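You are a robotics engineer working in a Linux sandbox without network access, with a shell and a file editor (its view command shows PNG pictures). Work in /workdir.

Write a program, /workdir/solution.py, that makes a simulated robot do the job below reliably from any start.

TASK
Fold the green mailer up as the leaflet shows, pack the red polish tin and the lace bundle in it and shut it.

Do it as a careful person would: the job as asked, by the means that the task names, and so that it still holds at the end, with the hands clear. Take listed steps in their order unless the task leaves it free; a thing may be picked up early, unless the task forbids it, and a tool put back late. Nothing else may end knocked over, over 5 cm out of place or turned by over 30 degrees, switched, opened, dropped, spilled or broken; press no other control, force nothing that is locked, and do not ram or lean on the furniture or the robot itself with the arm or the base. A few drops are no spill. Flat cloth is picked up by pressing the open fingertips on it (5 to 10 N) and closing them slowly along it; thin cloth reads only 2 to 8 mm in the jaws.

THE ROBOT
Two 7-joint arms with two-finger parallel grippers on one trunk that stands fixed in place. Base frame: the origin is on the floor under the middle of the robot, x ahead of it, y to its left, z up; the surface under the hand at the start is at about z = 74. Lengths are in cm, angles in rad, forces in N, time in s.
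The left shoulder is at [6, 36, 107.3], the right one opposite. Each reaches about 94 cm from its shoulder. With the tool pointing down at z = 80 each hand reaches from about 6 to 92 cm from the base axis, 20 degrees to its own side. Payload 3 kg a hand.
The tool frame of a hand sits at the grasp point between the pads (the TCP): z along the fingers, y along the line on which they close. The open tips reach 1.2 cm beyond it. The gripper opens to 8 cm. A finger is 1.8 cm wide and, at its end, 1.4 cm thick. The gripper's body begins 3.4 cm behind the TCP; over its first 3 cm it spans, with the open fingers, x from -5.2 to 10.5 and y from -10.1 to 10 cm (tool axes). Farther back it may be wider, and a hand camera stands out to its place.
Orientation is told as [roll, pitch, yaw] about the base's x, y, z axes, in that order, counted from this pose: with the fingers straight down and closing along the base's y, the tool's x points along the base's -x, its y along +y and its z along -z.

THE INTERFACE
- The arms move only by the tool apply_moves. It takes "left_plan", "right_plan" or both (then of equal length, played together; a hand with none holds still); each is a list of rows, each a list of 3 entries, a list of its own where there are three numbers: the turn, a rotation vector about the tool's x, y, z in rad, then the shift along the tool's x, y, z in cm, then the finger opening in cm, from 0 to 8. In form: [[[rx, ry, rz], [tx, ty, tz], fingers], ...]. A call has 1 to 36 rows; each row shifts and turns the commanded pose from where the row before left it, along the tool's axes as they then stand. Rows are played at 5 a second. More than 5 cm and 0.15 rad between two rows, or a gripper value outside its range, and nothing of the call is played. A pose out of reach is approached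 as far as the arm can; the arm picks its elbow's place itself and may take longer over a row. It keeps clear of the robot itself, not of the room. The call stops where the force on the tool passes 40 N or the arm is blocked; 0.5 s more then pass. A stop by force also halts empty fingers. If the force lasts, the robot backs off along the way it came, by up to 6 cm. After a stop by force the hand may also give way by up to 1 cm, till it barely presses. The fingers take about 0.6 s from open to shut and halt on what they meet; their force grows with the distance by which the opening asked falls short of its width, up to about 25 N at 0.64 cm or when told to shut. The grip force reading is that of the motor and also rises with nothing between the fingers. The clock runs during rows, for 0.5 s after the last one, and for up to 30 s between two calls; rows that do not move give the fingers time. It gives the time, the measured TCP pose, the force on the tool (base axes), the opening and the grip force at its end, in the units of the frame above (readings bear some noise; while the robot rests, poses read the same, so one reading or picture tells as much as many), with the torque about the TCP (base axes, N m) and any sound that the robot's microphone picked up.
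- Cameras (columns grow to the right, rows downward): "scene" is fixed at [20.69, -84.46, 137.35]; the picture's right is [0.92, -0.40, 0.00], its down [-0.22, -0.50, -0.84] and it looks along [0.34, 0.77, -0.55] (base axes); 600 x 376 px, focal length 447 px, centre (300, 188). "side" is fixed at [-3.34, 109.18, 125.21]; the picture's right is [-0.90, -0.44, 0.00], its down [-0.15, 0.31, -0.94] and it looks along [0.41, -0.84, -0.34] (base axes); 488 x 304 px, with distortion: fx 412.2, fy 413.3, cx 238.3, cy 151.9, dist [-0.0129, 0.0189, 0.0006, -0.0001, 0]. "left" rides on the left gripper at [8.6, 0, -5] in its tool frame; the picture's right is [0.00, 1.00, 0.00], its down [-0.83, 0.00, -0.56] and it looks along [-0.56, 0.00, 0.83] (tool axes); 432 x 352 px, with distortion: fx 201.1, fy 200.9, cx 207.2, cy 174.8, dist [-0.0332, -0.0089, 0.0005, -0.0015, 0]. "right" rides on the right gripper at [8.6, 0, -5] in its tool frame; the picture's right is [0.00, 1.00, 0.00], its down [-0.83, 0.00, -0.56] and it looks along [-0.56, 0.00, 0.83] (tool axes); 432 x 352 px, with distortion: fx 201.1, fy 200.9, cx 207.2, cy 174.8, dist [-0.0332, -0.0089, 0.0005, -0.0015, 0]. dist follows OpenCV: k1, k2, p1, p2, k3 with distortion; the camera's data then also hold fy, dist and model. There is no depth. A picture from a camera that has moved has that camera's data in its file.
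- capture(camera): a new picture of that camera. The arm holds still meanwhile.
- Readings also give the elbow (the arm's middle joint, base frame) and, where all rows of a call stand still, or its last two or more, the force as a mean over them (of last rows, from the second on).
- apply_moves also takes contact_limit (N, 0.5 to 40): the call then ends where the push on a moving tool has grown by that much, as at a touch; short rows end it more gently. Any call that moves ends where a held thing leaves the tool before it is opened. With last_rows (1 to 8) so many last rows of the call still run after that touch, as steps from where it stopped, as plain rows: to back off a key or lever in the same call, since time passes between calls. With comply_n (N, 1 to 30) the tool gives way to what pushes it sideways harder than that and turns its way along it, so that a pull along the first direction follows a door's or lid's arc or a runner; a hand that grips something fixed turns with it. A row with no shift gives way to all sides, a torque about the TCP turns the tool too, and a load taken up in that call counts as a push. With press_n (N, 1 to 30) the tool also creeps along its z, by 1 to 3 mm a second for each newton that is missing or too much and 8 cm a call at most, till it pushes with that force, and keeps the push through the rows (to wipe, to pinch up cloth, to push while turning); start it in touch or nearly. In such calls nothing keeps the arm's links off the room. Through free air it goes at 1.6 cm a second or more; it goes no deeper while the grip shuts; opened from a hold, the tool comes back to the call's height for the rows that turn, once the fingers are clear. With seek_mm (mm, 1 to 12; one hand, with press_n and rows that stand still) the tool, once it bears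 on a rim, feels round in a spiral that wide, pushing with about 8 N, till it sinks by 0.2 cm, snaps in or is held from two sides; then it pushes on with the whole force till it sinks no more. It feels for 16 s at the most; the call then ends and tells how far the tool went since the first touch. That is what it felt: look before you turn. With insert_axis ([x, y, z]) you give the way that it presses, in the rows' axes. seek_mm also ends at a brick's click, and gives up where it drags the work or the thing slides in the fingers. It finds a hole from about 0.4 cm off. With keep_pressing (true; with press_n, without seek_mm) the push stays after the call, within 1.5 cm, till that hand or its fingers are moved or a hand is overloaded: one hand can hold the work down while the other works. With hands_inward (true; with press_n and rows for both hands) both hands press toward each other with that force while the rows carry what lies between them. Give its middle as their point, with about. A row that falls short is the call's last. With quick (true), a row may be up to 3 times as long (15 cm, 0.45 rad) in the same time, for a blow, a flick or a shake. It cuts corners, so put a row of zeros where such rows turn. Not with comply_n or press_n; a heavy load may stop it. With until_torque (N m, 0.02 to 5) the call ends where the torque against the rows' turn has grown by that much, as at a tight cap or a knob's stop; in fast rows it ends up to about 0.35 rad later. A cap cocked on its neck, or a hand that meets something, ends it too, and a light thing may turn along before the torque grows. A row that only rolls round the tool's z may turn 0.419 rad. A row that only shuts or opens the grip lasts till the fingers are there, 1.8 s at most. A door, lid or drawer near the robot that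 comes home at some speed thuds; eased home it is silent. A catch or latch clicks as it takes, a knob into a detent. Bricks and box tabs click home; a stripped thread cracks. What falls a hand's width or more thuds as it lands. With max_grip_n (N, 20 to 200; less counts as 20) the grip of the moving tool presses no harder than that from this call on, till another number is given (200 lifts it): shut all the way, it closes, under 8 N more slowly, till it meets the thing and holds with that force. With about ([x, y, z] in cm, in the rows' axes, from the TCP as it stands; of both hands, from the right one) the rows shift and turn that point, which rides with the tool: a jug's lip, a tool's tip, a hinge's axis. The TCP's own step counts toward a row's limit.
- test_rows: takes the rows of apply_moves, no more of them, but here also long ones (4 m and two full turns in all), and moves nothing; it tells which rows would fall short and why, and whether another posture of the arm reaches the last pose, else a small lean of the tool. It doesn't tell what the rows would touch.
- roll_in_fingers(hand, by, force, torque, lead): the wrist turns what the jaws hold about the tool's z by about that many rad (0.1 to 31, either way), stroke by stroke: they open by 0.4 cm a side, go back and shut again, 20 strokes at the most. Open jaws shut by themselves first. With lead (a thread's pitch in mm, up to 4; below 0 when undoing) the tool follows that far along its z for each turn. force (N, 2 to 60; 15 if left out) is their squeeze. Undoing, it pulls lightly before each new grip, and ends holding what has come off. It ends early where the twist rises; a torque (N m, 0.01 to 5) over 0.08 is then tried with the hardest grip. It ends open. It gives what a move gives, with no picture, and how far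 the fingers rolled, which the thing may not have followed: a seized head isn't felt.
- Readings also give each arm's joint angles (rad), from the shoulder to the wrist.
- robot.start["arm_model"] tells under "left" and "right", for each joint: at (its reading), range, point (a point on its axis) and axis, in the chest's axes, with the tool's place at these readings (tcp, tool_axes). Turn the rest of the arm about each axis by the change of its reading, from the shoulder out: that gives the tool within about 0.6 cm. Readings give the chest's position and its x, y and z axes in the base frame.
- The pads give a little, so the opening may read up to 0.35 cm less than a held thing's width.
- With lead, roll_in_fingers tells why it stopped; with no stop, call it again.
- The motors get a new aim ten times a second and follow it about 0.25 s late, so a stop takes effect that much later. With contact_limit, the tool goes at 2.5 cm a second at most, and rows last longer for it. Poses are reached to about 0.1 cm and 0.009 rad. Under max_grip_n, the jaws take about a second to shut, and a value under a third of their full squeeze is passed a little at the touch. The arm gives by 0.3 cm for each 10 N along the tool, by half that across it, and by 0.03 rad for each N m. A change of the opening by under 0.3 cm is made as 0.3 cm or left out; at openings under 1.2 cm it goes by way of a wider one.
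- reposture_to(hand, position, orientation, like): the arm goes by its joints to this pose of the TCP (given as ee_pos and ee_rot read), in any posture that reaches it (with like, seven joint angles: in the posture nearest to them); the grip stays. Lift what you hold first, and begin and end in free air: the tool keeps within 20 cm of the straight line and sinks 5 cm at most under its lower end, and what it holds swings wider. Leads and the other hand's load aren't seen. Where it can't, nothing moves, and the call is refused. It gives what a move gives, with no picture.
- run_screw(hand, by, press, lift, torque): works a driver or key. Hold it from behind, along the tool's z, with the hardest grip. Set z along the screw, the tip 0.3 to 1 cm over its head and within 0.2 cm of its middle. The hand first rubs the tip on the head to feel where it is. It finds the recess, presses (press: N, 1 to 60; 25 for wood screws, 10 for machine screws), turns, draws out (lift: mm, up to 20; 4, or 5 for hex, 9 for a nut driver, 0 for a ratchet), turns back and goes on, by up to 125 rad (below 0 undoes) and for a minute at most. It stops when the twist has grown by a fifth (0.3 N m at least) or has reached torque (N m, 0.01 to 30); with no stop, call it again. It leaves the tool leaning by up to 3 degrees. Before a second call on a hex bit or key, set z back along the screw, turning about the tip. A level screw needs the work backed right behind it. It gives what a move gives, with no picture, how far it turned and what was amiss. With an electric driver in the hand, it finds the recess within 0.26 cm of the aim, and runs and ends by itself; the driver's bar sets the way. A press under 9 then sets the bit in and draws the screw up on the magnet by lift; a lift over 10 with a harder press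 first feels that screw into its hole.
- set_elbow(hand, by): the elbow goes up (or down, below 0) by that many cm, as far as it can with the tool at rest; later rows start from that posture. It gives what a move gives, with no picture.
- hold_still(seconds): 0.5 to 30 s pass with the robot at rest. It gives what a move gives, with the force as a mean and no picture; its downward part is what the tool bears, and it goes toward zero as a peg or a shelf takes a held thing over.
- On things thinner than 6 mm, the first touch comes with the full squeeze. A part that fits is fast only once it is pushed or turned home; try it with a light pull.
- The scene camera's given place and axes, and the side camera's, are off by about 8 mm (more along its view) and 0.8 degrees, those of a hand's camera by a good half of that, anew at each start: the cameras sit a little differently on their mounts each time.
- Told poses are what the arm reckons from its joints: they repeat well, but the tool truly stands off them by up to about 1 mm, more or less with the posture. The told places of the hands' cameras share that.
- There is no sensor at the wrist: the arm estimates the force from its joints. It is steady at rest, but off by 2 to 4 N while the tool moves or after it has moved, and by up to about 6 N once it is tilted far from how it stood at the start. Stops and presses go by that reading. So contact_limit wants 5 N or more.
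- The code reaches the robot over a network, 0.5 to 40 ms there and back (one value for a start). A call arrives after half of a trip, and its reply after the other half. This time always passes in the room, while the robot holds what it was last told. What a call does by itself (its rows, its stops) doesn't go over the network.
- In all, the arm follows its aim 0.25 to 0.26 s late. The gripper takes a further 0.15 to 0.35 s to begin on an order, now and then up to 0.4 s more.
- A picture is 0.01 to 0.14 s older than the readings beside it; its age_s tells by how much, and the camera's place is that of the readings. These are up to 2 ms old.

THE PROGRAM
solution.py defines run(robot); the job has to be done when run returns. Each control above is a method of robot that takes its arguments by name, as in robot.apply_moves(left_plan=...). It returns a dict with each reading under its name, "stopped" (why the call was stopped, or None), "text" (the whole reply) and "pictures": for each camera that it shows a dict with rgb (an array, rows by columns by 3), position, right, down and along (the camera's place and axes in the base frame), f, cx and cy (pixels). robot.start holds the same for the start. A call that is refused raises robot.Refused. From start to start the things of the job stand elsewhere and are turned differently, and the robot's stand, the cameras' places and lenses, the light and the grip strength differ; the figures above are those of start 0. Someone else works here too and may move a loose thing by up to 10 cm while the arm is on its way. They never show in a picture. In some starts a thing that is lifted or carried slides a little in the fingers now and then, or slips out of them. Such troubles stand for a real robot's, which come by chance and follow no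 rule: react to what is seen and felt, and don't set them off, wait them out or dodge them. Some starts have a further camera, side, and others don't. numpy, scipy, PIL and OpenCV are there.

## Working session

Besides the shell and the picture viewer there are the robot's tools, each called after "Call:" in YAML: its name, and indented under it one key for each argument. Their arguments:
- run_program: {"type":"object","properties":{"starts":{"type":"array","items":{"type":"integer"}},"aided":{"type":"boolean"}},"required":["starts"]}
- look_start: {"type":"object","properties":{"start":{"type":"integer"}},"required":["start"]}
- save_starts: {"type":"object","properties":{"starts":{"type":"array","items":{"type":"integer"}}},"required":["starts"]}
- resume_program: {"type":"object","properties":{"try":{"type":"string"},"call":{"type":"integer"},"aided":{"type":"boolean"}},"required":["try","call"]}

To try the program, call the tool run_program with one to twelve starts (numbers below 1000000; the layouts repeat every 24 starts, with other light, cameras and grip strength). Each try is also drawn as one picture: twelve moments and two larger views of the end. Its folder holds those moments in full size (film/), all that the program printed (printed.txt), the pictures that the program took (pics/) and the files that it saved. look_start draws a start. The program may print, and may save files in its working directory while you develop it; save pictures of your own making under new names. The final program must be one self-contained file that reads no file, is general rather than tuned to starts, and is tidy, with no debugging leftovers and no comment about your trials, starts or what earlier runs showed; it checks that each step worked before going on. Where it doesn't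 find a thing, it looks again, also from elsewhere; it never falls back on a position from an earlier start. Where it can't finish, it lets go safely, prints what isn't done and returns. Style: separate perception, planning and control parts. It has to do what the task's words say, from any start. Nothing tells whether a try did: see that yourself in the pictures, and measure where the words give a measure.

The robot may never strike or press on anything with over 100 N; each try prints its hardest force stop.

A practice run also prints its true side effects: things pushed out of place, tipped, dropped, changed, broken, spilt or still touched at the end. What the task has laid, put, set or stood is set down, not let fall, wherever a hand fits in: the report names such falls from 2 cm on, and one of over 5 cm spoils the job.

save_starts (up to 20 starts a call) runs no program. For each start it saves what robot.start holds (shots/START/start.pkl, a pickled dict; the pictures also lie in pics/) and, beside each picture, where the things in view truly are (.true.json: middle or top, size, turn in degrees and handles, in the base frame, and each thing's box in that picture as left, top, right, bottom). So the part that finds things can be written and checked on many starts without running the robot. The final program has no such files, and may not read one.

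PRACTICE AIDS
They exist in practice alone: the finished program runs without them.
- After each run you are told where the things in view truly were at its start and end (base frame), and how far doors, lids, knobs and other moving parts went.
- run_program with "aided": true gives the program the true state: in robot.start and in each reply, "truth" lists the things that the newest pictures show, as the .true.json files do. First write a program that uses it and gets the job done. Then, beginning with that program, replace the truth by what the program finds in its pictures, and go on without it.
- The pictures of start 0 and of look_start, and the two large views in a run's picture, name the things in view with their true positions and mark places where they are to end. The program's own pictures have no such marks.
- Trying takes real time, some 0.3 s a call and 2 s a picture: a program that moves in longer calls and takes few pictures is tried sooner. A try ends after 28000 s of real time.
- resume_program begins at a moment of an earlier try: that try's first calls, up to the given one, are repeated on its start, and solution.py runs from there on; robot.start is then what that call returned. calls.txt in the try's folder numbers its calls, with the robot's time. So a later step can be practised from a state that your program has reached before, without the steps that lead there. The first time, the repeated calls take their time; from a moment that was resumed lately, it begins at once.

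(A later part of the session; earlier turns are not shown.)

```bash
cd /workdir && wc -l src/* && ls dev tmp | head -100
```

```text
   201 src/a_base.py
    57 src/b_model.py
    28 src/c_site.py
   320 src/c_zeyes.py
   111 src/d_arm.py
   275 src/e_fold.py
   300 src/f_place.py
   142 src/g_hands.py
   620 src/h_job.py
  2054 total
dev:
dbg.py
ed.py
geo.py
kin.py
l.sh
last.sh
lay.py
layouts.py
lib0.py
mk.sh
mont.py
off.py
pic.py
sd.py
st.sh
steps.py
steps2.py
sum.sh
top.py
tr.py
vis.py

tmp:
a.png
b.png
c.png
col.py
doubt.pkl
doubt.py
e.py
e1.py
e2.py
e3.py
e4.py
e5.py
e6.py
feas.py
h.py
l.py
lf.py
lifts.py
locks.py
m.py
p1.py
p2.py
plan.out
plan.py
prof.py
reach.py
retrack.py
scan.py
t.py
v.py
```

```bash
cd /workdir && cat src/h_job*
```

```text
# =============================================================================== control: the job

class Job:
    """The steps of the job. Each takes hold as it needs to, so that it can be tried again."""

    TRIES = 4

    def __init__(self, robot):
        self.hands = Hands(robot)
        self.eyes = Eyes(robot)
        self.planner, self.places = None, {}
        self.holding = {LEFT: None, RIGHT: None}
        self.handle_ways = []
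        self.packed, self.trail = [], []

    @property
    def box(self):
        return self.eyes.box

    def angle(self, name):
        return self.eyes.angles[name]

    def steps(self):
        """(what it achieves, how to do it, whether it is done)"""
        steps = [
            ("find the things", self.survey, lambda: self.planner),
            ("break the back crease", self.stroke_back_wall, lambda: self.angle(BACK) > 15),
            ("raise the front wall", self.raise_front_wall, lambda: self.angle(FRONT) > 35),
            ("raise the back wall", self.raise_back_wall, lambda: self.angle(BACK) > 78)]
        for side in (1, -1):
            steps += [(f"fold the {HAND_ON[side]} ears in", lambda s=side: self.fold_ears(s),
                       lambda s=side: min(self.angle(FRONT_EAR[s]), self.angle(BACK_EAR[s])) > 60),
                      (f"lock the {HAND_ON[side]} wall", lambda s=side: self.fold_side(s),
                       lambda s=side: self.angle(OUTER[s]) > 83)]
        steps += [(f"pack the {name}", lambda n=name: self.pack(n), lambda n=name: n in self.packed)
                  for name in (LACE, TIN)]
        steps += [("fold the tuck flap", self.fold_flap, lambda: self.angle(FLAP) > 35)]
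        steps += [(f"fold the {HAND_ON[side]} wing", lambda s=side: self.fold_wing(s),
                   lambda s=side: self.angle(WING[s]) > 86) for side in (1, -1)]
        return steps + [("shut the lid", self.shut_lid, lambda: self.angle(TOP) > 85)]

    def run(self):
        steps = self.steps()
        for i, (goal, action, done) in enumerate(steps):
            if not self.achieve(goal, action, done):
                print("Not done:", ", ".join(step[0] for step in steps[i:]))
                break
        else:
            print("The mailer is folded, packed and shut.")
        self.let_go()

    def achieve(self, goal, action, done):
        for _ in range(self.TRIES):
            try:
                action()
                if done():
                    return True
                print(f"Trying to {goal}: it did not hold.")
            except Failure as failure:
                print(f"Trying to {goal}: {failure}.")
                self.let_go()
        return False

    # ------------------------------------------------------------------------- looking and holding

    def shoot(self, hand):
        return self.eyes.shoot(hand, self.hands.opening(hand))

    def view(self, hand, pose):
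        self.hands.fly(hand, [pose])
        self.hands.move(hand, pose, 4.5)
        return self.shoot(hand)

    def views(self, hand, poses):
        """Pictures from those of some poses that the hand can get to."""
        for pose in poses:
            try:
                yield self.view(hand, pose)
            except Failure:
                self.hands.park(hand)

    def measure(self, *doubtful):
        pictures = [self.shoot(hand) for hand in OTHER]
        self.eyes.track(pictures, doubtful)
        return pictures

    def look(self, hand, *doubtful, pose=None):
        """Measures the mailer with a free hand at a pose, or at its usual place of view."""
        self.hands.fly(hand, [pose or viewing(self.box, hand, 6.0 * (self.angle(BACK) < 60))])
        return self.measure(*doubtful)

    def survey(self):
        eyes, close = self.eyes, []
        self.let_go()
        wide = [picture for hand in OTHER for picture in self.views(hand, overviews(hand)[1::-1])]
        eyes.find_site(wide)
        eyes.find_mailer(wide)
        planner = Planner(self.hands.arm, eyes.site)
        for hand in OTHER:
            self.hands.park(OTHER[hand])
            poses = [pose for pose in calibration_views(self.box, hand) if planner.ease([(hand, [pose])]) > 0.1]
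            close += itertools.islice(self.views(hand, poses), 5)
        require(eyes.calibrate(close + wide), "the views of the blank do not agree")
        eyes.find_site(wide)
        for name in (TIN, LACE):
            if not eyes.find(name, wide + close):
                self.search(name)
        planner, place, self.places = Planner(self.hands.arm, eyes.site), self.box, {}
        for stage in STAGES:
            place = self.places[stage] = planner.place(stage, place)
        self.planner = planner

    def release(self, hand):
        """Opens a hand a little, draws it back and parks it."""
        if self.holding[hand] in WIDTH:
            self.put_back(hand)
        hands, least = self.hands, 6.0 if self.holding[hand] in ("blank", "handle") else 3.0
        self.holding[hand] = None
        if hands.aim[hand].hull()[:, 2].min() < OVERHEAD - 3.0:
            pose = hands.aim[hand].opened(np.clip(hands.opening(hand) + 0.7, least, 8.0))
            hands.play(hand, [pose] * 3 + [pose.backed(4.5)], 1.0)
        hands.park(hand)

    def let_go(self):
        for hand in sorted(OTHER, key=lambda hand: self.holding[hand] is not None):
            self.release(hand)

    def take(self, hand, grip, what, further, opening=4.0):
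        """Comes astride a standing panel along the fingers and pinches it, in a posture that suits a further path."""
        hands, (ready, astride) = self.hands, approach(grip, opening)
        hands.fly(hand, [ready, astride], further)
        hands.move(hand, ready)
        hands.move(hand, astride, 1.0)
        hands.pinch(hand, grip, what)

    def bear_on(self, hand, pose, newtons):
        """Holds the flat blank down with the finger tips."""
        self.hands.move(hand, pose.raised(0.8), 1.0)
        self.hands.tare(hand)
        self.hands.move(hand, pose, 0.2)
        self.hands.press(hand, newtons)
        self.holding[hand] = "base"

    def drag(self, hand, frames):
        """Slides the mailer through some frames by what the hand holds of it."""
        box, grip = self.box, self.hands.aim[hand]
        if frames and box.distance(frames[-1], 25.0) > 1.5:
            path = [box.carried(grip.raised(0.4), frame) for frame in [box] + frames]
            self.hands.move(hand, path + [box.carried(grip, frames[-1])], 1.5, 4.0)
            self.eyes.box = frames[-1]
            self.hands.check_hold(hand, "mailer")

    def drag_to(self, hand, stage):
        self.drag(hand, self.planner.route(self.box, self.places[stage], self.eyes.angles))

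    # --------------------------------------------------------------------------- front and back walls

    def hold_handle(self, stage):
        """Has the right hand hold the blank by its right inner wall, at the place for a stage."""
        for _ in range(7):
            if self.holding[RIGHT] == "handle":
                return self.drag_to(RIGHT, stage)
            self.let_go()
            self.look(LEFT if self.box.origin[1] > 0 else RIGHT, INNER[1], INNER[-1])
            way, route = self.planner.next_haul(self.box, self.places[stage], self.eyes.angles, self.handle_ways)
            self.make_room(stage, route, way)
            self.handle_ways.append(way)
            last = way[:3] == HOLDS[0] and route[-1].distance(self.places[stage]) < 0.1
            further = [HandleFold(frame, *way[1:]).grip for frame in route]
            self.take_handle(further + last * front_work(self.places["front"])[0][1], *way)
            self.handle_ways.remove(way)
            self.drag(way[0], route)
            if last:
                self.holding[RIGHT] = "handle"
        raise Failure("the blank did not get to its place")

    def take_handle(self, further, hand, side, *cameras):
        hands, holder = self.hands, OTHER[hand]
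        fold = HandleFold(self.box, side, *cameras)
        hands.park(hand)
        hands.fly(holder, [fold.holder], afresh=True)
        hands.fly(hand, [fold.start, fold.grip], further)
        hands.move(hand, fold.start.raised(12.0))
        for _ in range(3):
            hands.move(holder, fold.holder.raised(2.5))
            seen = self.box
            self.measure()
            require(self.box.distance(seen) < 3.0, "the blank has been moved")
            fold = HandleFold(self.box, side, *cameras)
            if self.box.distance(seen) < 0.5:
                break
        self.bear_on(holder, fold.holder, 14.0)
        self.measure()
        fold = HandleFold(self.box, side, *cameras)
        if panel_faces(self.eyes.angles)[INNER[side]][1, :, 2].max() < 1.3:
            self.lift_edge(hand, fold)
        else:
            hands.move(hand, fold.hook[0])
            hands.move(hand, fold.hook[1:], 0.6)
        hands.move(hand, fold.close, 0.7)
        hands.press(holder, 7.0)
        hands.pinch(hand, fold.grip, INNER[side])
        self.holding[hand] = "blank"
        self.eyes.expect({OUTER[side]: 5, RIDGE[side]: 18, INNER[side]: 30})
        hands.move(holder, hands.aim[holder].backed(5.0))
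        self.release(holder)

    def lift_edge(self, hand, fold):
        """The first stroke finds the edge and leaves it ajar; the second gets the pad under it."""
        hands = self.hands
        hands.move(hand, fold.start, 1.5)
        hands.tare(hand)
        hands.move(hand, [fold.at(0.9, 0.3), fold.at(0.9, -0.28), fold.at(0.9, -0.28)], 0.15)
        table = fold.cut.felt(hands.measured(hand), 8.0)[1]
        for floor, push in ((table - 0.08, 0.4), (table - 0.18, 0.5), (table - 0.22, 0.9)):
            hands.move(hand, [fold.at(0.9, floor), fold.at(-push, floor)], 0.2)
            hands.move(hand, [fold.at(-push - 0.05, 0.6), fold.at(-push - 0.2, 1.5)], 0.4)
            edge = fold.cut.felt(hands.measured(hand), 8.0)[0] - fold.EDGE
            caught = edge > -push - 0.08 or abs(self.box.rot[:, 1] @ hands.force(hand)) > 3.0
            hands.move(hand, [fold.at(edge + 0.8 if caught else 0.9, up) for up in (1.5, floor)], 0.5)
            if caught:
                break
        hands.press(OTHER[hand], 20.0)
        hands.move(hand, fold.at(edge - 0.18, floor), 0.2)
        hands.move(hand, [pose.shifted(edge * fold.cut.box.rot @ fold.cut.out) for pose in fold.rise], 0.5)

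    def stroke_back_wall(self):
        """Tilts the blank so that a pad gets under the tuck flap, and swings lid and back wall up once."""
        hands = self.hands
        self.hold_handle("stroke")
        self.look(LEFT)
        fold, grip = BackFold(self.box), hands.aim[RIGHT]
        hands.fly(LEFT, [fold.start] + fold.stroke)
        hands.move(LEFT, [fold.start.raised(3.0), fold.start], 2.5)
        hands.tare(RIGHT)
        hands.move(RIGHT, fold.tilt(grip), 0.7, 2.0)
        hands.move(LEFT, fold.stroke[0], 0.7)
        hands.move(RIGHT, grip, 0.4, 1.5)
        hands.press(RIGHT, 15.0, 2.0)
        hands.move(LEFT, fold.stroke[1:], 1.5)
        hands.move(LEFT, fold.unhook, 2.0)
        hands.move(RIGHT, grip)
        hands.bearing[RIGHT] = 0.0
        self.eyes.expect({BACK: 33})
        self.look(LEFT, BACK)

    def raise_front_wall(self):
        hands = self.hands
        self.hold_handle("front")
        self.look(LEFT)
        fold, grip = FrontFold(self.box), hands.aim[RIGHT]
        hands.fly(LEFT, fold.path(), [FrontFold(self.places["back"]).at(60)])
        hands.move(RIGHT, [fold.tilt(grip, deg) for deg in range(6, fold.TILT + 1, 6)], 1.0, 3.0)
        try:
            hands.move(LEFT, fold.approach[0])
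            hands.move(LEFT, fold.approach[1], 1.0)
            hands.pinch(LEFT, fold.catch, FRONT)
        except Failure:
            self.release(LEFT)
            hands.move(RIGHT, [fold.tilt(grip, deg) for deg in range(fold.TILT, -1, -6)], 1.0, 3.0)
            raise
        hands.move(RIGHT, fold.retreat(hands.aim[RIGHT]), 2.0)
        self.holding = {LEFT: FRONT, RIGHT: None}
        hands.move(LEFT, fold.lower, 1.0)
        hands.move(LEFT, fold.fold + fold.fold[-2::-1] + [fold.at(60)])
        self.eyes.expect({FRONT: 57, OUTER[-1]: 2, RIDGE[-1]: 11, INNER[-1]: 23})
        self.drag_to(LEFT, "back")
        free = hands.aim[LEFT].opened(4.0)
        hands.move(LEFT, [free] * 3 + [free.backed(5.0)])
        self.holding[LEFT] = None
        self.look(LEFT, FRONT)

    def raise_back_wall(self):
        """Presses the back wall far over, so that it springs back to upright."""
        hands = self.hands
        self.look(LEFT, BACK)
        holder = BackFold(self.box).holder
        hands.fly(RIGHT, [holder])
        hands.move(RIGHT, holder.raised(5.0))
        self.bear_on(RIGHT, holder, 16.0)
        self.eyes.expect({OUTER[-1]: 0, RIDGE[-1]: 0, INNER[-1]: 0})
        self.measure()
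        fold = BackFold(self.box)
        begin = self.angle(BACK) + 0.7 * self.angle(TOP) - 13.0
        path, swing, slide = fold.path(begin), fold.swing(begin), fold.slide()
        hands.fly(LEFT, path)
        hands.move(LEFT, path[0])
        hands.tare(LEFT)
        self.eyes.expect({BACK: 90})
        hands.move(LEFT, swing, 2.0)
        hands.move(LEFT, slide, 1.2)
        for deg in (*range(144, 160, 5), *range(162, 185, 2)):
            if hands.play(LEFT, fold.push(fold.PRESS, deg), 0.25) or np.linalg.norm(hands.force(LEFT)) > 34.0:
                break
            if fold.angle_felt(hands.measured(LEFT)) > 160.0:
                break
        hands.move(LEFT, [fold.push(fold.PRESS, back) for back in range(deg - 8, 132, -8)] + slide[-1:], 0.7)
        hands.move(LEFT, slide[::-1] + [fold.push(fold.LEVER - 1.8, deg) for deg in range(126, 66, -6)]
                   + [fold.push(fold.LEVER + 3.0, 70)])
        hands.move(RIGHT, hands.aim[RIGHT].backed(8.0), 2.0)
        self.release(RIGHT)
        self.eyes.expect({BACK_EAR[1]: -25, BACK_EAR[-1]: -25, RIDGE[-1]: 6, INNER[-1]: 8})
        self.look(LEFT, BACK)

    # ------------------------------------------------------------------------------------ side walls

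    def hold_front(self, hand, stage):
        """Has a hand hold the front wall upright, at the place for a stage."""
        hands = self.hands
        if self.holding[hand] != FRONT:
            self.let_go()
            self.look(hand, FRONT)
            if stage in HAND_ON:
                self.make_room(stage)
            deg = min(self.angle(FRONT), 90.0)
            upright = [front_grip(self.box, hand, at) for at in np.linspace(deg, 90.0, 5)]
            self.take(hand, upright[0], FRONT, upright + [front_grip(self.places[stage], hand)])
            self.holding[hand] = FRONT
            hands.move(hand, upright)
            self.eyes.expect({FRONT: 90})
        self.drag_to(hand, stage)

    def fold_ears(self, side):
        hands, hand = self.hands, HAND_ON[side]
        self.hold_front(OTHER[hand], side)
        self.look(hand, FRONT_EAR[side], pose=ear_view(self.box, side))
        if self.angle(BACK_EAR[side]) < 40:
            self.sweep(hand, *back_ear_hook(self.box, side, self.angle(BACK_EAR[side])))
            self.eyes.expect({BACK_EAR[side]: 55})
        self.sweep(hand, *ear_sweep(self.box, side, False))
        self.sweep(hand, *ear_sweep(self.box, side, True))
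        self.eyes.expect({FRONT_EAR[side]: 82, BACK_EAR[side]: 80})
        self.look(hand, BACK, FRONT_EAR[side], BACK_EAR[side], pose=ear_view(self.box, side))

    def sweep(self, hand, way_in, way_out):
        self.hands.fly(hand, way_in)
        self.hands.move(hand, way_in[0])
        self.hands.move(hand, way_in[1], 1.5)
        self.hands.move(hand, way_in[2:], 0.8)
        self.hands.move(hand, way_out, 1.2)

    def right_back_wall(self, hand):
        """The side walls lock only with the back wall upright, and pass the lid only if it doesn't lean forward."""
        for harder in (0.0, 1.5, 3.0):
            lid, nudge = self.angle(BACK) + 0.5 * self.angle(TOP), lid_nudge(self.box, SIDE_OF[hand])
            astride = nudge(panel_faces(self.eyes.angles)[FLAP][..., 0].mean() + 4.0)
            if lid > 92.0 or self.angle(BACK) < 86.5 - harder:
                goal = nudge(15.2 + harder if lid > 92.0 else 5.0 - harder)
                self.hands.fly(hand, [astride, goal])
                self.hands.move(hand, [astride, goal, nudge(10.0)], 1.0)
                self.eyes.expect({BACK: 88})
                self.look(hand, BACK)

    def look_at_side(self, hand):
        """A side wall stays upright only when it is locked, and then hides its other parts."""
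        side = SIDE_OF[hand]
        pictures = self.look(hand, OUTER[side])
        if self.angle(OUTER[side]) > 75.0:
            self.eyes.angles.update({crease[side]: 90.0 for crease in (RIDGE, INNER, FRONT_EAR, BACK_EAR)})
        else:
            if self.angle(RIDGE[side]) > 80.0:
                self.eyes.expect({RIDGE[side]: 18, INNER[side]: 75})
            self.eyes.track(pictures, (OUTER[side], RIDGE[side], INNER[side]))

    def fold_side(self, side):
        hands, hand, holder = self.hands, HAND_ON[side], HAND_ON[-side]
        creases = OUTER[side], RIDGE[side], INNER[side]
        self.hold_front(holder, side)
        self.look_at_side(hand)
        self.right_back_wall(hand)
        fold = SideFold(self.box, side)
        wall, ridge, inner = (self.angle(crease) for crease in creases)
        if ridge + inner > 70.0:
            scoop = fold.scoop(wall)
            hands.fly(hand, scoop + fold.roll)
            hands.move(hand, scoop[0])
            hands.move(hand, scoop[1:], 0.7)
        else:
            if wall < 15.0:
                self.take_side(hand, fold)
            else:
                self.take(hand, fold.pinch(0.2, wall + ridge + inner, wall, ridge), INNER[side], fold.path())
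            self.eyes.expect(dict(zip(creases, (22, 10, 35))))
            hands.move(hand, fold.lift(wall * (wall >= 15.0)), 1.5)
            hands.check_hold(hand, INNER[side])
            hands.move(hand, fold.bend + fold.straddle, 0.6)
        self.eyes.expect(dict(zip(creases, (30, 18, 75))))
        hands.move(hand, [pose for pose in fold.roll for _ in range(3)], 0.4)
        self.lock_side(hand, fold.clamp)
        self.eyes.expect({name: 90 for name in (*creases, BACK)})
        self.look_at_side(hand)

    def take_side(self, hand, fold):
        """Tilts the box so that a pad gets under its flat side, pinches the inner wall and creases it."""
        hands, side, holder = self.hands, SIDE_OF[hand], OTHER[hand]
        grip = hands.aim[holder]
        hands.fly(hand, fold.path())
        hands.move(hand, [fold.hook[0].raised(3.0), fold.hook[0]], 2.5)
        pivot, tilt = (SIDE_EDGE, 8.0) if side > 0 else (BASE_Y + AXIS, 11.0)
        hands.move(holder, self.box.tilted(grip, 90 * side, -pivot, tilt), 1.0, 3.0)
        hands.move(hand, fold.hook[1], 1.0)
        hands.move(holder, grip, 1.0, 3.0)
        hands.move(hand, fold.close, 1.0)
        hands.pinch(hand, fold.grip, INNER[side])
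        hands.move(hand, fold.crease, 1.0)

    def lock_side(self, hand, clamp):
        """Squeezes the rolled wall flat and presses it down with the palm until its tabs click."""
        hands = self.hands
        hands.clicked = False
        for _ in range(4):
            hands.move(hand, [clamp.opened(1.5)] + [clamp.opened(0.0)] * 6, 0.3)
            require(hands.opening(hand) > 2.5 * CARD, "the wall did not roll over")
            hands.move(hand, [clamp] * 5)
            hands.tare(hand)
            hands.bear_down(hand, clamp, 30.0, until_click=True)
            if hands.clicked:
                break
            hands.play(hand, [hands.aim[hand].opened(2.0)] * 3)
            hands.move(hand, clamp.opened(2.0), 0.3)
        hands.play(hand, [hands.aim[hand].opened(3.0)] * 4)
        hands.bear_down(hand, clamp, 26.0)
        hands.move(hand, hands.aim[hand].raised(6.0), 1.0)

    # ------------------------------------------------------------------------------------ loose things

    def make_room(self, stage, route=(), way=None):
        """Sets the tin and the lace bundle aside if they lie in the way of a route, this stage or a later one."""
        stages = list(self.places)
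        ahead = {later: self.places[later] for later in stages[stages.index(stage):-1]}
        busy = self.planner.busy_points([self.box, *route], ahead, self.eyes.angles, way)
        for name in (LACE, TIN):
            if np.linalg.norm(busy - self.eyes.things[name].origin[:2], axis=1).min() < RADIUS[name] + 2.5:
                self.set_aside(name, busy, self.places["packing"])

    def obstacles(self, name):
        """Points of the mailer and of the other loose thing, which a hand must not meet as it takes a thing."""
        rings = [place.world([(*polar((0, 0), RADIUS[other], deg), 2.0) for deg in range(0, 360, 30)])
                 for other, place in self.eyes.things.items() if other != name and other not in self.packed]
        return np.vstack([footprint(self.box, self.eyes.angles, 8)] + rings)

    def set_aside(self, name, busy, box):
        """Moves a loose thing clear of some points, to where it can be packed into a box at this place."""
        things, obstacles = self.eyes.things, self.obstacles(name)
        spot = self.planner.parking(name, things[name], np.vstack([busy, obstacles[:, :2]]), box, obstacles)
        hand = self.pick(name, lambda hand, grip: parking_way(spot, grip), False)
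        self.carry(hand, parking_way(spot, self.hands.aim[hand])[:-1])
        self.set_down(hand, self.hands.aim[hand].raised(0.1 - CARRIED), 1.5)
        things[name] = Frame(*spot[:2], things[name].heading)
        self.find(name, hand)
        self.hands.park(hand)

    def find(self, name, hand):
        """Measures a loose thing with a hand's camera; if it isn't there, looks for it from several places."""
        if not self.eyes.find(name, [self.shoot(hand)]):
            self.search(name)

    def search(self, name):
        self.let_go()
        for hand in sorted(OTHER, key=lambda hand: (hand == LEFT) != (name == TIN)):
            self.hands.park(OTHER[hand])
            if any(self.eyes.find(name, [picture]) for picture in self.views(hand, overviews(hand))):
                return
        raise Failure(f"the {name} is nowhere to be seen")

    def pick(self, name, way, packing):
        """Grips a loose thing where it is seen at the last moment, with a hand that can take it along a way."""
        hands, things = self.hands, self.eyes.things
        for _ in range(5):
            place = things[name]
            _, hand, style = self.planner.transfer(name, place, way, packing, self.obstacles(name))
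            require(hand, f"neither hand can move the {name}")
            grip = grasp(name, place, *style)
            hands.park(OTHER[hand])
            hands.fly(hand, [grip.raised(9.0), grip] + way(hand, grip))
            for height, step, leeway in ((9.0, 4.0, 2.5), (3.0, 2.0, 1.0), (3.0, 2.0, 0.5), (0.0, 0.5, 0.6)):
                stopped = hands.play(hand, grip.raised(height), step, **({} if height else {"contact_limit": 10.0}))
                seen = not stopped and self.eyes.find(name, [self.shoot(hand)])
                if stopped or (height and not seen) or things[name].distance(place, 3.0) > leeway:
                    break
                place, grip = things[name], grasp(name, things[name], *style)
            else:
                hands.move(hand, [grip] + [grip.opened(0.0)] * 3, max_grip_n=20.0)
                self.holding[hand], self.trail = name, [hands.aim[hand]]
                if self.has_thing(hand):
                    return hand
                self.holding[hand] = None
                hands.set_fingers(hand, grip.opening, max_grip_n=200.0)
            hands.rise(hand)
            self.find(name, hand)
        raise Failure(f"the {name} could not be gripped")

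    def has_thing(self, hand):
        return abs(self.hands.opening(hand) - WIDTH[self.holding[hand]]) < 0.8

    def carry(self, hand, path):
        for pose in path:
            why = self.hands.play(hand, pose.opened(0.0), 2.0, 6.0, despite_loss=False)
            require(self.has_thing(hand), f"the {self.holding[hand]} slipped out of the fingers")
            require(not why, f"the {hand} hand was stopped: {why}")
            self.trail.append(self.hands.aim[hand])

    def set_down(self, hand, pose, leeway):
        """Lowers what the hand holds until it touches, and lets go if that is near enough to a pose."""
        hands, name = self.hands, self.holding[hand]
        hands.play(hand, pose.opened(0.0), 0.4, contact_limit=12.0)
        require(hands.aim[hand].p[2] - pose.p[2] < leeway, f"the {name} met something on its way down")
        free = hands.aim[hand].opened(WIDTH[name] + 0.7)
        hands.play(hand, [free] * 4 + [free.raised(8.0)], 1.0, max_grip_n=200.0)
        self.holding[hand] = None

    def put_back(self, hand):
        """Returns a loose thing along the way that it came."""
        if self.has_thing(hand):
            self.hands.play(hand, self.trail[:0:-1], 2.0, 6.0)
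            self.set_down(hand, self.trail[0].raised(0.1), np.inf)
        self.hands.play(hand, [self.hands.aim[hand]], max_grip_n=200.0)

    def look_inside(self):
        """How many things lie in the box, and on which side of it."""
        self.let_go()
        picture = self.view(LEFT, inside_view(self.box))
        self.eyes.track([picture, self.shoot(RIGHT)])
        return self.eyes.contents(picture)

    def get_at(self, name, way):
        """Sees to it that a hand can take a thing along a way: draws the box back from it, or moves it a little."""
        place = self.eyes.things[name]
        if self.planner.transfer(name, place, way, True, self.obstacles(name))[0] > 0.1:
            return
        if crowds(self.box, place.origin):
            self.places["packing"] = self.planner.place("packing", self.box, [place.origin])
            self.hold_front(LEFT if self.box.local(place.origin)[1] < 0.0 else RIGHT, "packing")
            self.look_inside()
        if self.planner.transfer(name, place, way, True, self.obstacles(name))[0] < 0.1:
            self.set_aside(name, surroundings(self.box)[:, :2], self.box)

    def pack(self, name):
        if self.holding[LEFT] == FRONT:
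            self.drag_to(LEFT, "packing")
        count, taken = self.look_inside()
        if count <= len(self.packed):
            offset = OFFSET[name]

            def way(hand, grip):
                return packing_way(self.box, name, -taken or SIDE_OF[hand], grip, offset)

            self.get_at(name, way)
            hand = self.pick(name, way, True)
            grip = self.hands.aim[hand]
            self.carry(hand, way(hand, grip)[:-3])
            here = self.hands.aim[hand]
            held = self.eyes.find(name, [self.shoot(hand)], here.p[2] - grip.p[2], remember=False)
            if held:
                offset = np.clip((here.p - held.origin) @ here.rot[:, 0], offset - 1.0, offset + 1.0)
            self.carry(hand, way(hand, grip)[-3:-2])
            self.measure()
            self.carry(hand, way(hand, grip)[-3:-1])
            self.set_down(hand, way(hand, grip)[-1], 0.7)
            count, _ = self.look_inside()
        if count > len(self.packed):
            self.packed.append(name)

    # --------------------------------------------------------------------------------------------- lid

    def hold_side(self, hand):
        if self.holding[hand] != "side":
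            self.let_go()
            self.look(hand)
            self.take(hand, side_grip(self.box, hand), "side wall", [side_grip(self.places["closing"], hand)], 3.5)
            self.holding[hand] = "side"
        self.drag_to(hand, "closing")

    def fold_flap(self):
        hands = self.hands
        self.hold_side(RIGHT)
        self.look(LEFT, FLAP)
        begin = self.angle(FLAP)
        grip = flap_grip(self.box, self.angle(BACK) - 90.0 + self.angle(TOP), begin)
        fold = [flap_grip(self.box, 0.0, deg) for deg in np.arange(108.0, begin, -8.0)[::-1]]
        self.take(LEFT, grip, FLAP, fold)
        self.eyes.expect({FLAP: 50})
        hands.move(LEFT, fold, 1.0, 8.0)
        hands.move(LEFT, fold[:-9:-1])
        free = hands.aim[LEFT].opened(4.0)
        hands.move(LEFT, [free] * 3 + [free.backed(9.0)])
        self.look(LEFT, FLAP)

    def fold_wing(self, side):
        hands, hand = self.hands, HAND_ON[side]
        self.hold_side(OTHER[hand])
        self.look(hand, WING[side])
        push, straddle, squeeze = wing_fold(self.box, side)
        hands.fly(hand, push + straddle + squeeze)
        hands.move(hand, push[0])
        self.eyes.expect({WING[side]: 95})
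        hands.move(hand, push[1:] + straddle, 0.7)
        hands.move(hand, [pose for pose in squeeze for _ in range(3)], 0.5)
        hands.move(hand, squeeze[-2::-1] + straddle[-1:], 0.7)
        hands.move(hand, straddle[-1].backed(6.0))
        self.look(hand, WING[side])

    def shut_lid(self):
        hands = self.hands
        self.let_go()
        self.look(LEFT, TOP)
        steer, lower = lid_tuck(self.box, self.angle(BACK) - 90.0 + self.angle(TOP))
        hands.fly(LEFT, steer + lower)
        hands.move(LEFT, steer[0])
        hands.tare(LEFT)
        self.eyes.expect({TOP: 90, FLAP: 90, WING[1]: 90, WING[-1]: 90})
        hands.move(LEFT, [pose for pose in steer[1:] for _ in range(2)], 0.6)
        hands.move(LEFT, lower, 0.4)
        hands.bear_down(LEFT, lower[-1], 18.0)
        hands.move(LEFT, hands.aim[LEFT].raised(1.5), 0.3)
        self.look(LEFT, TOP)


def run(robot):
    Job(robot).run()
```

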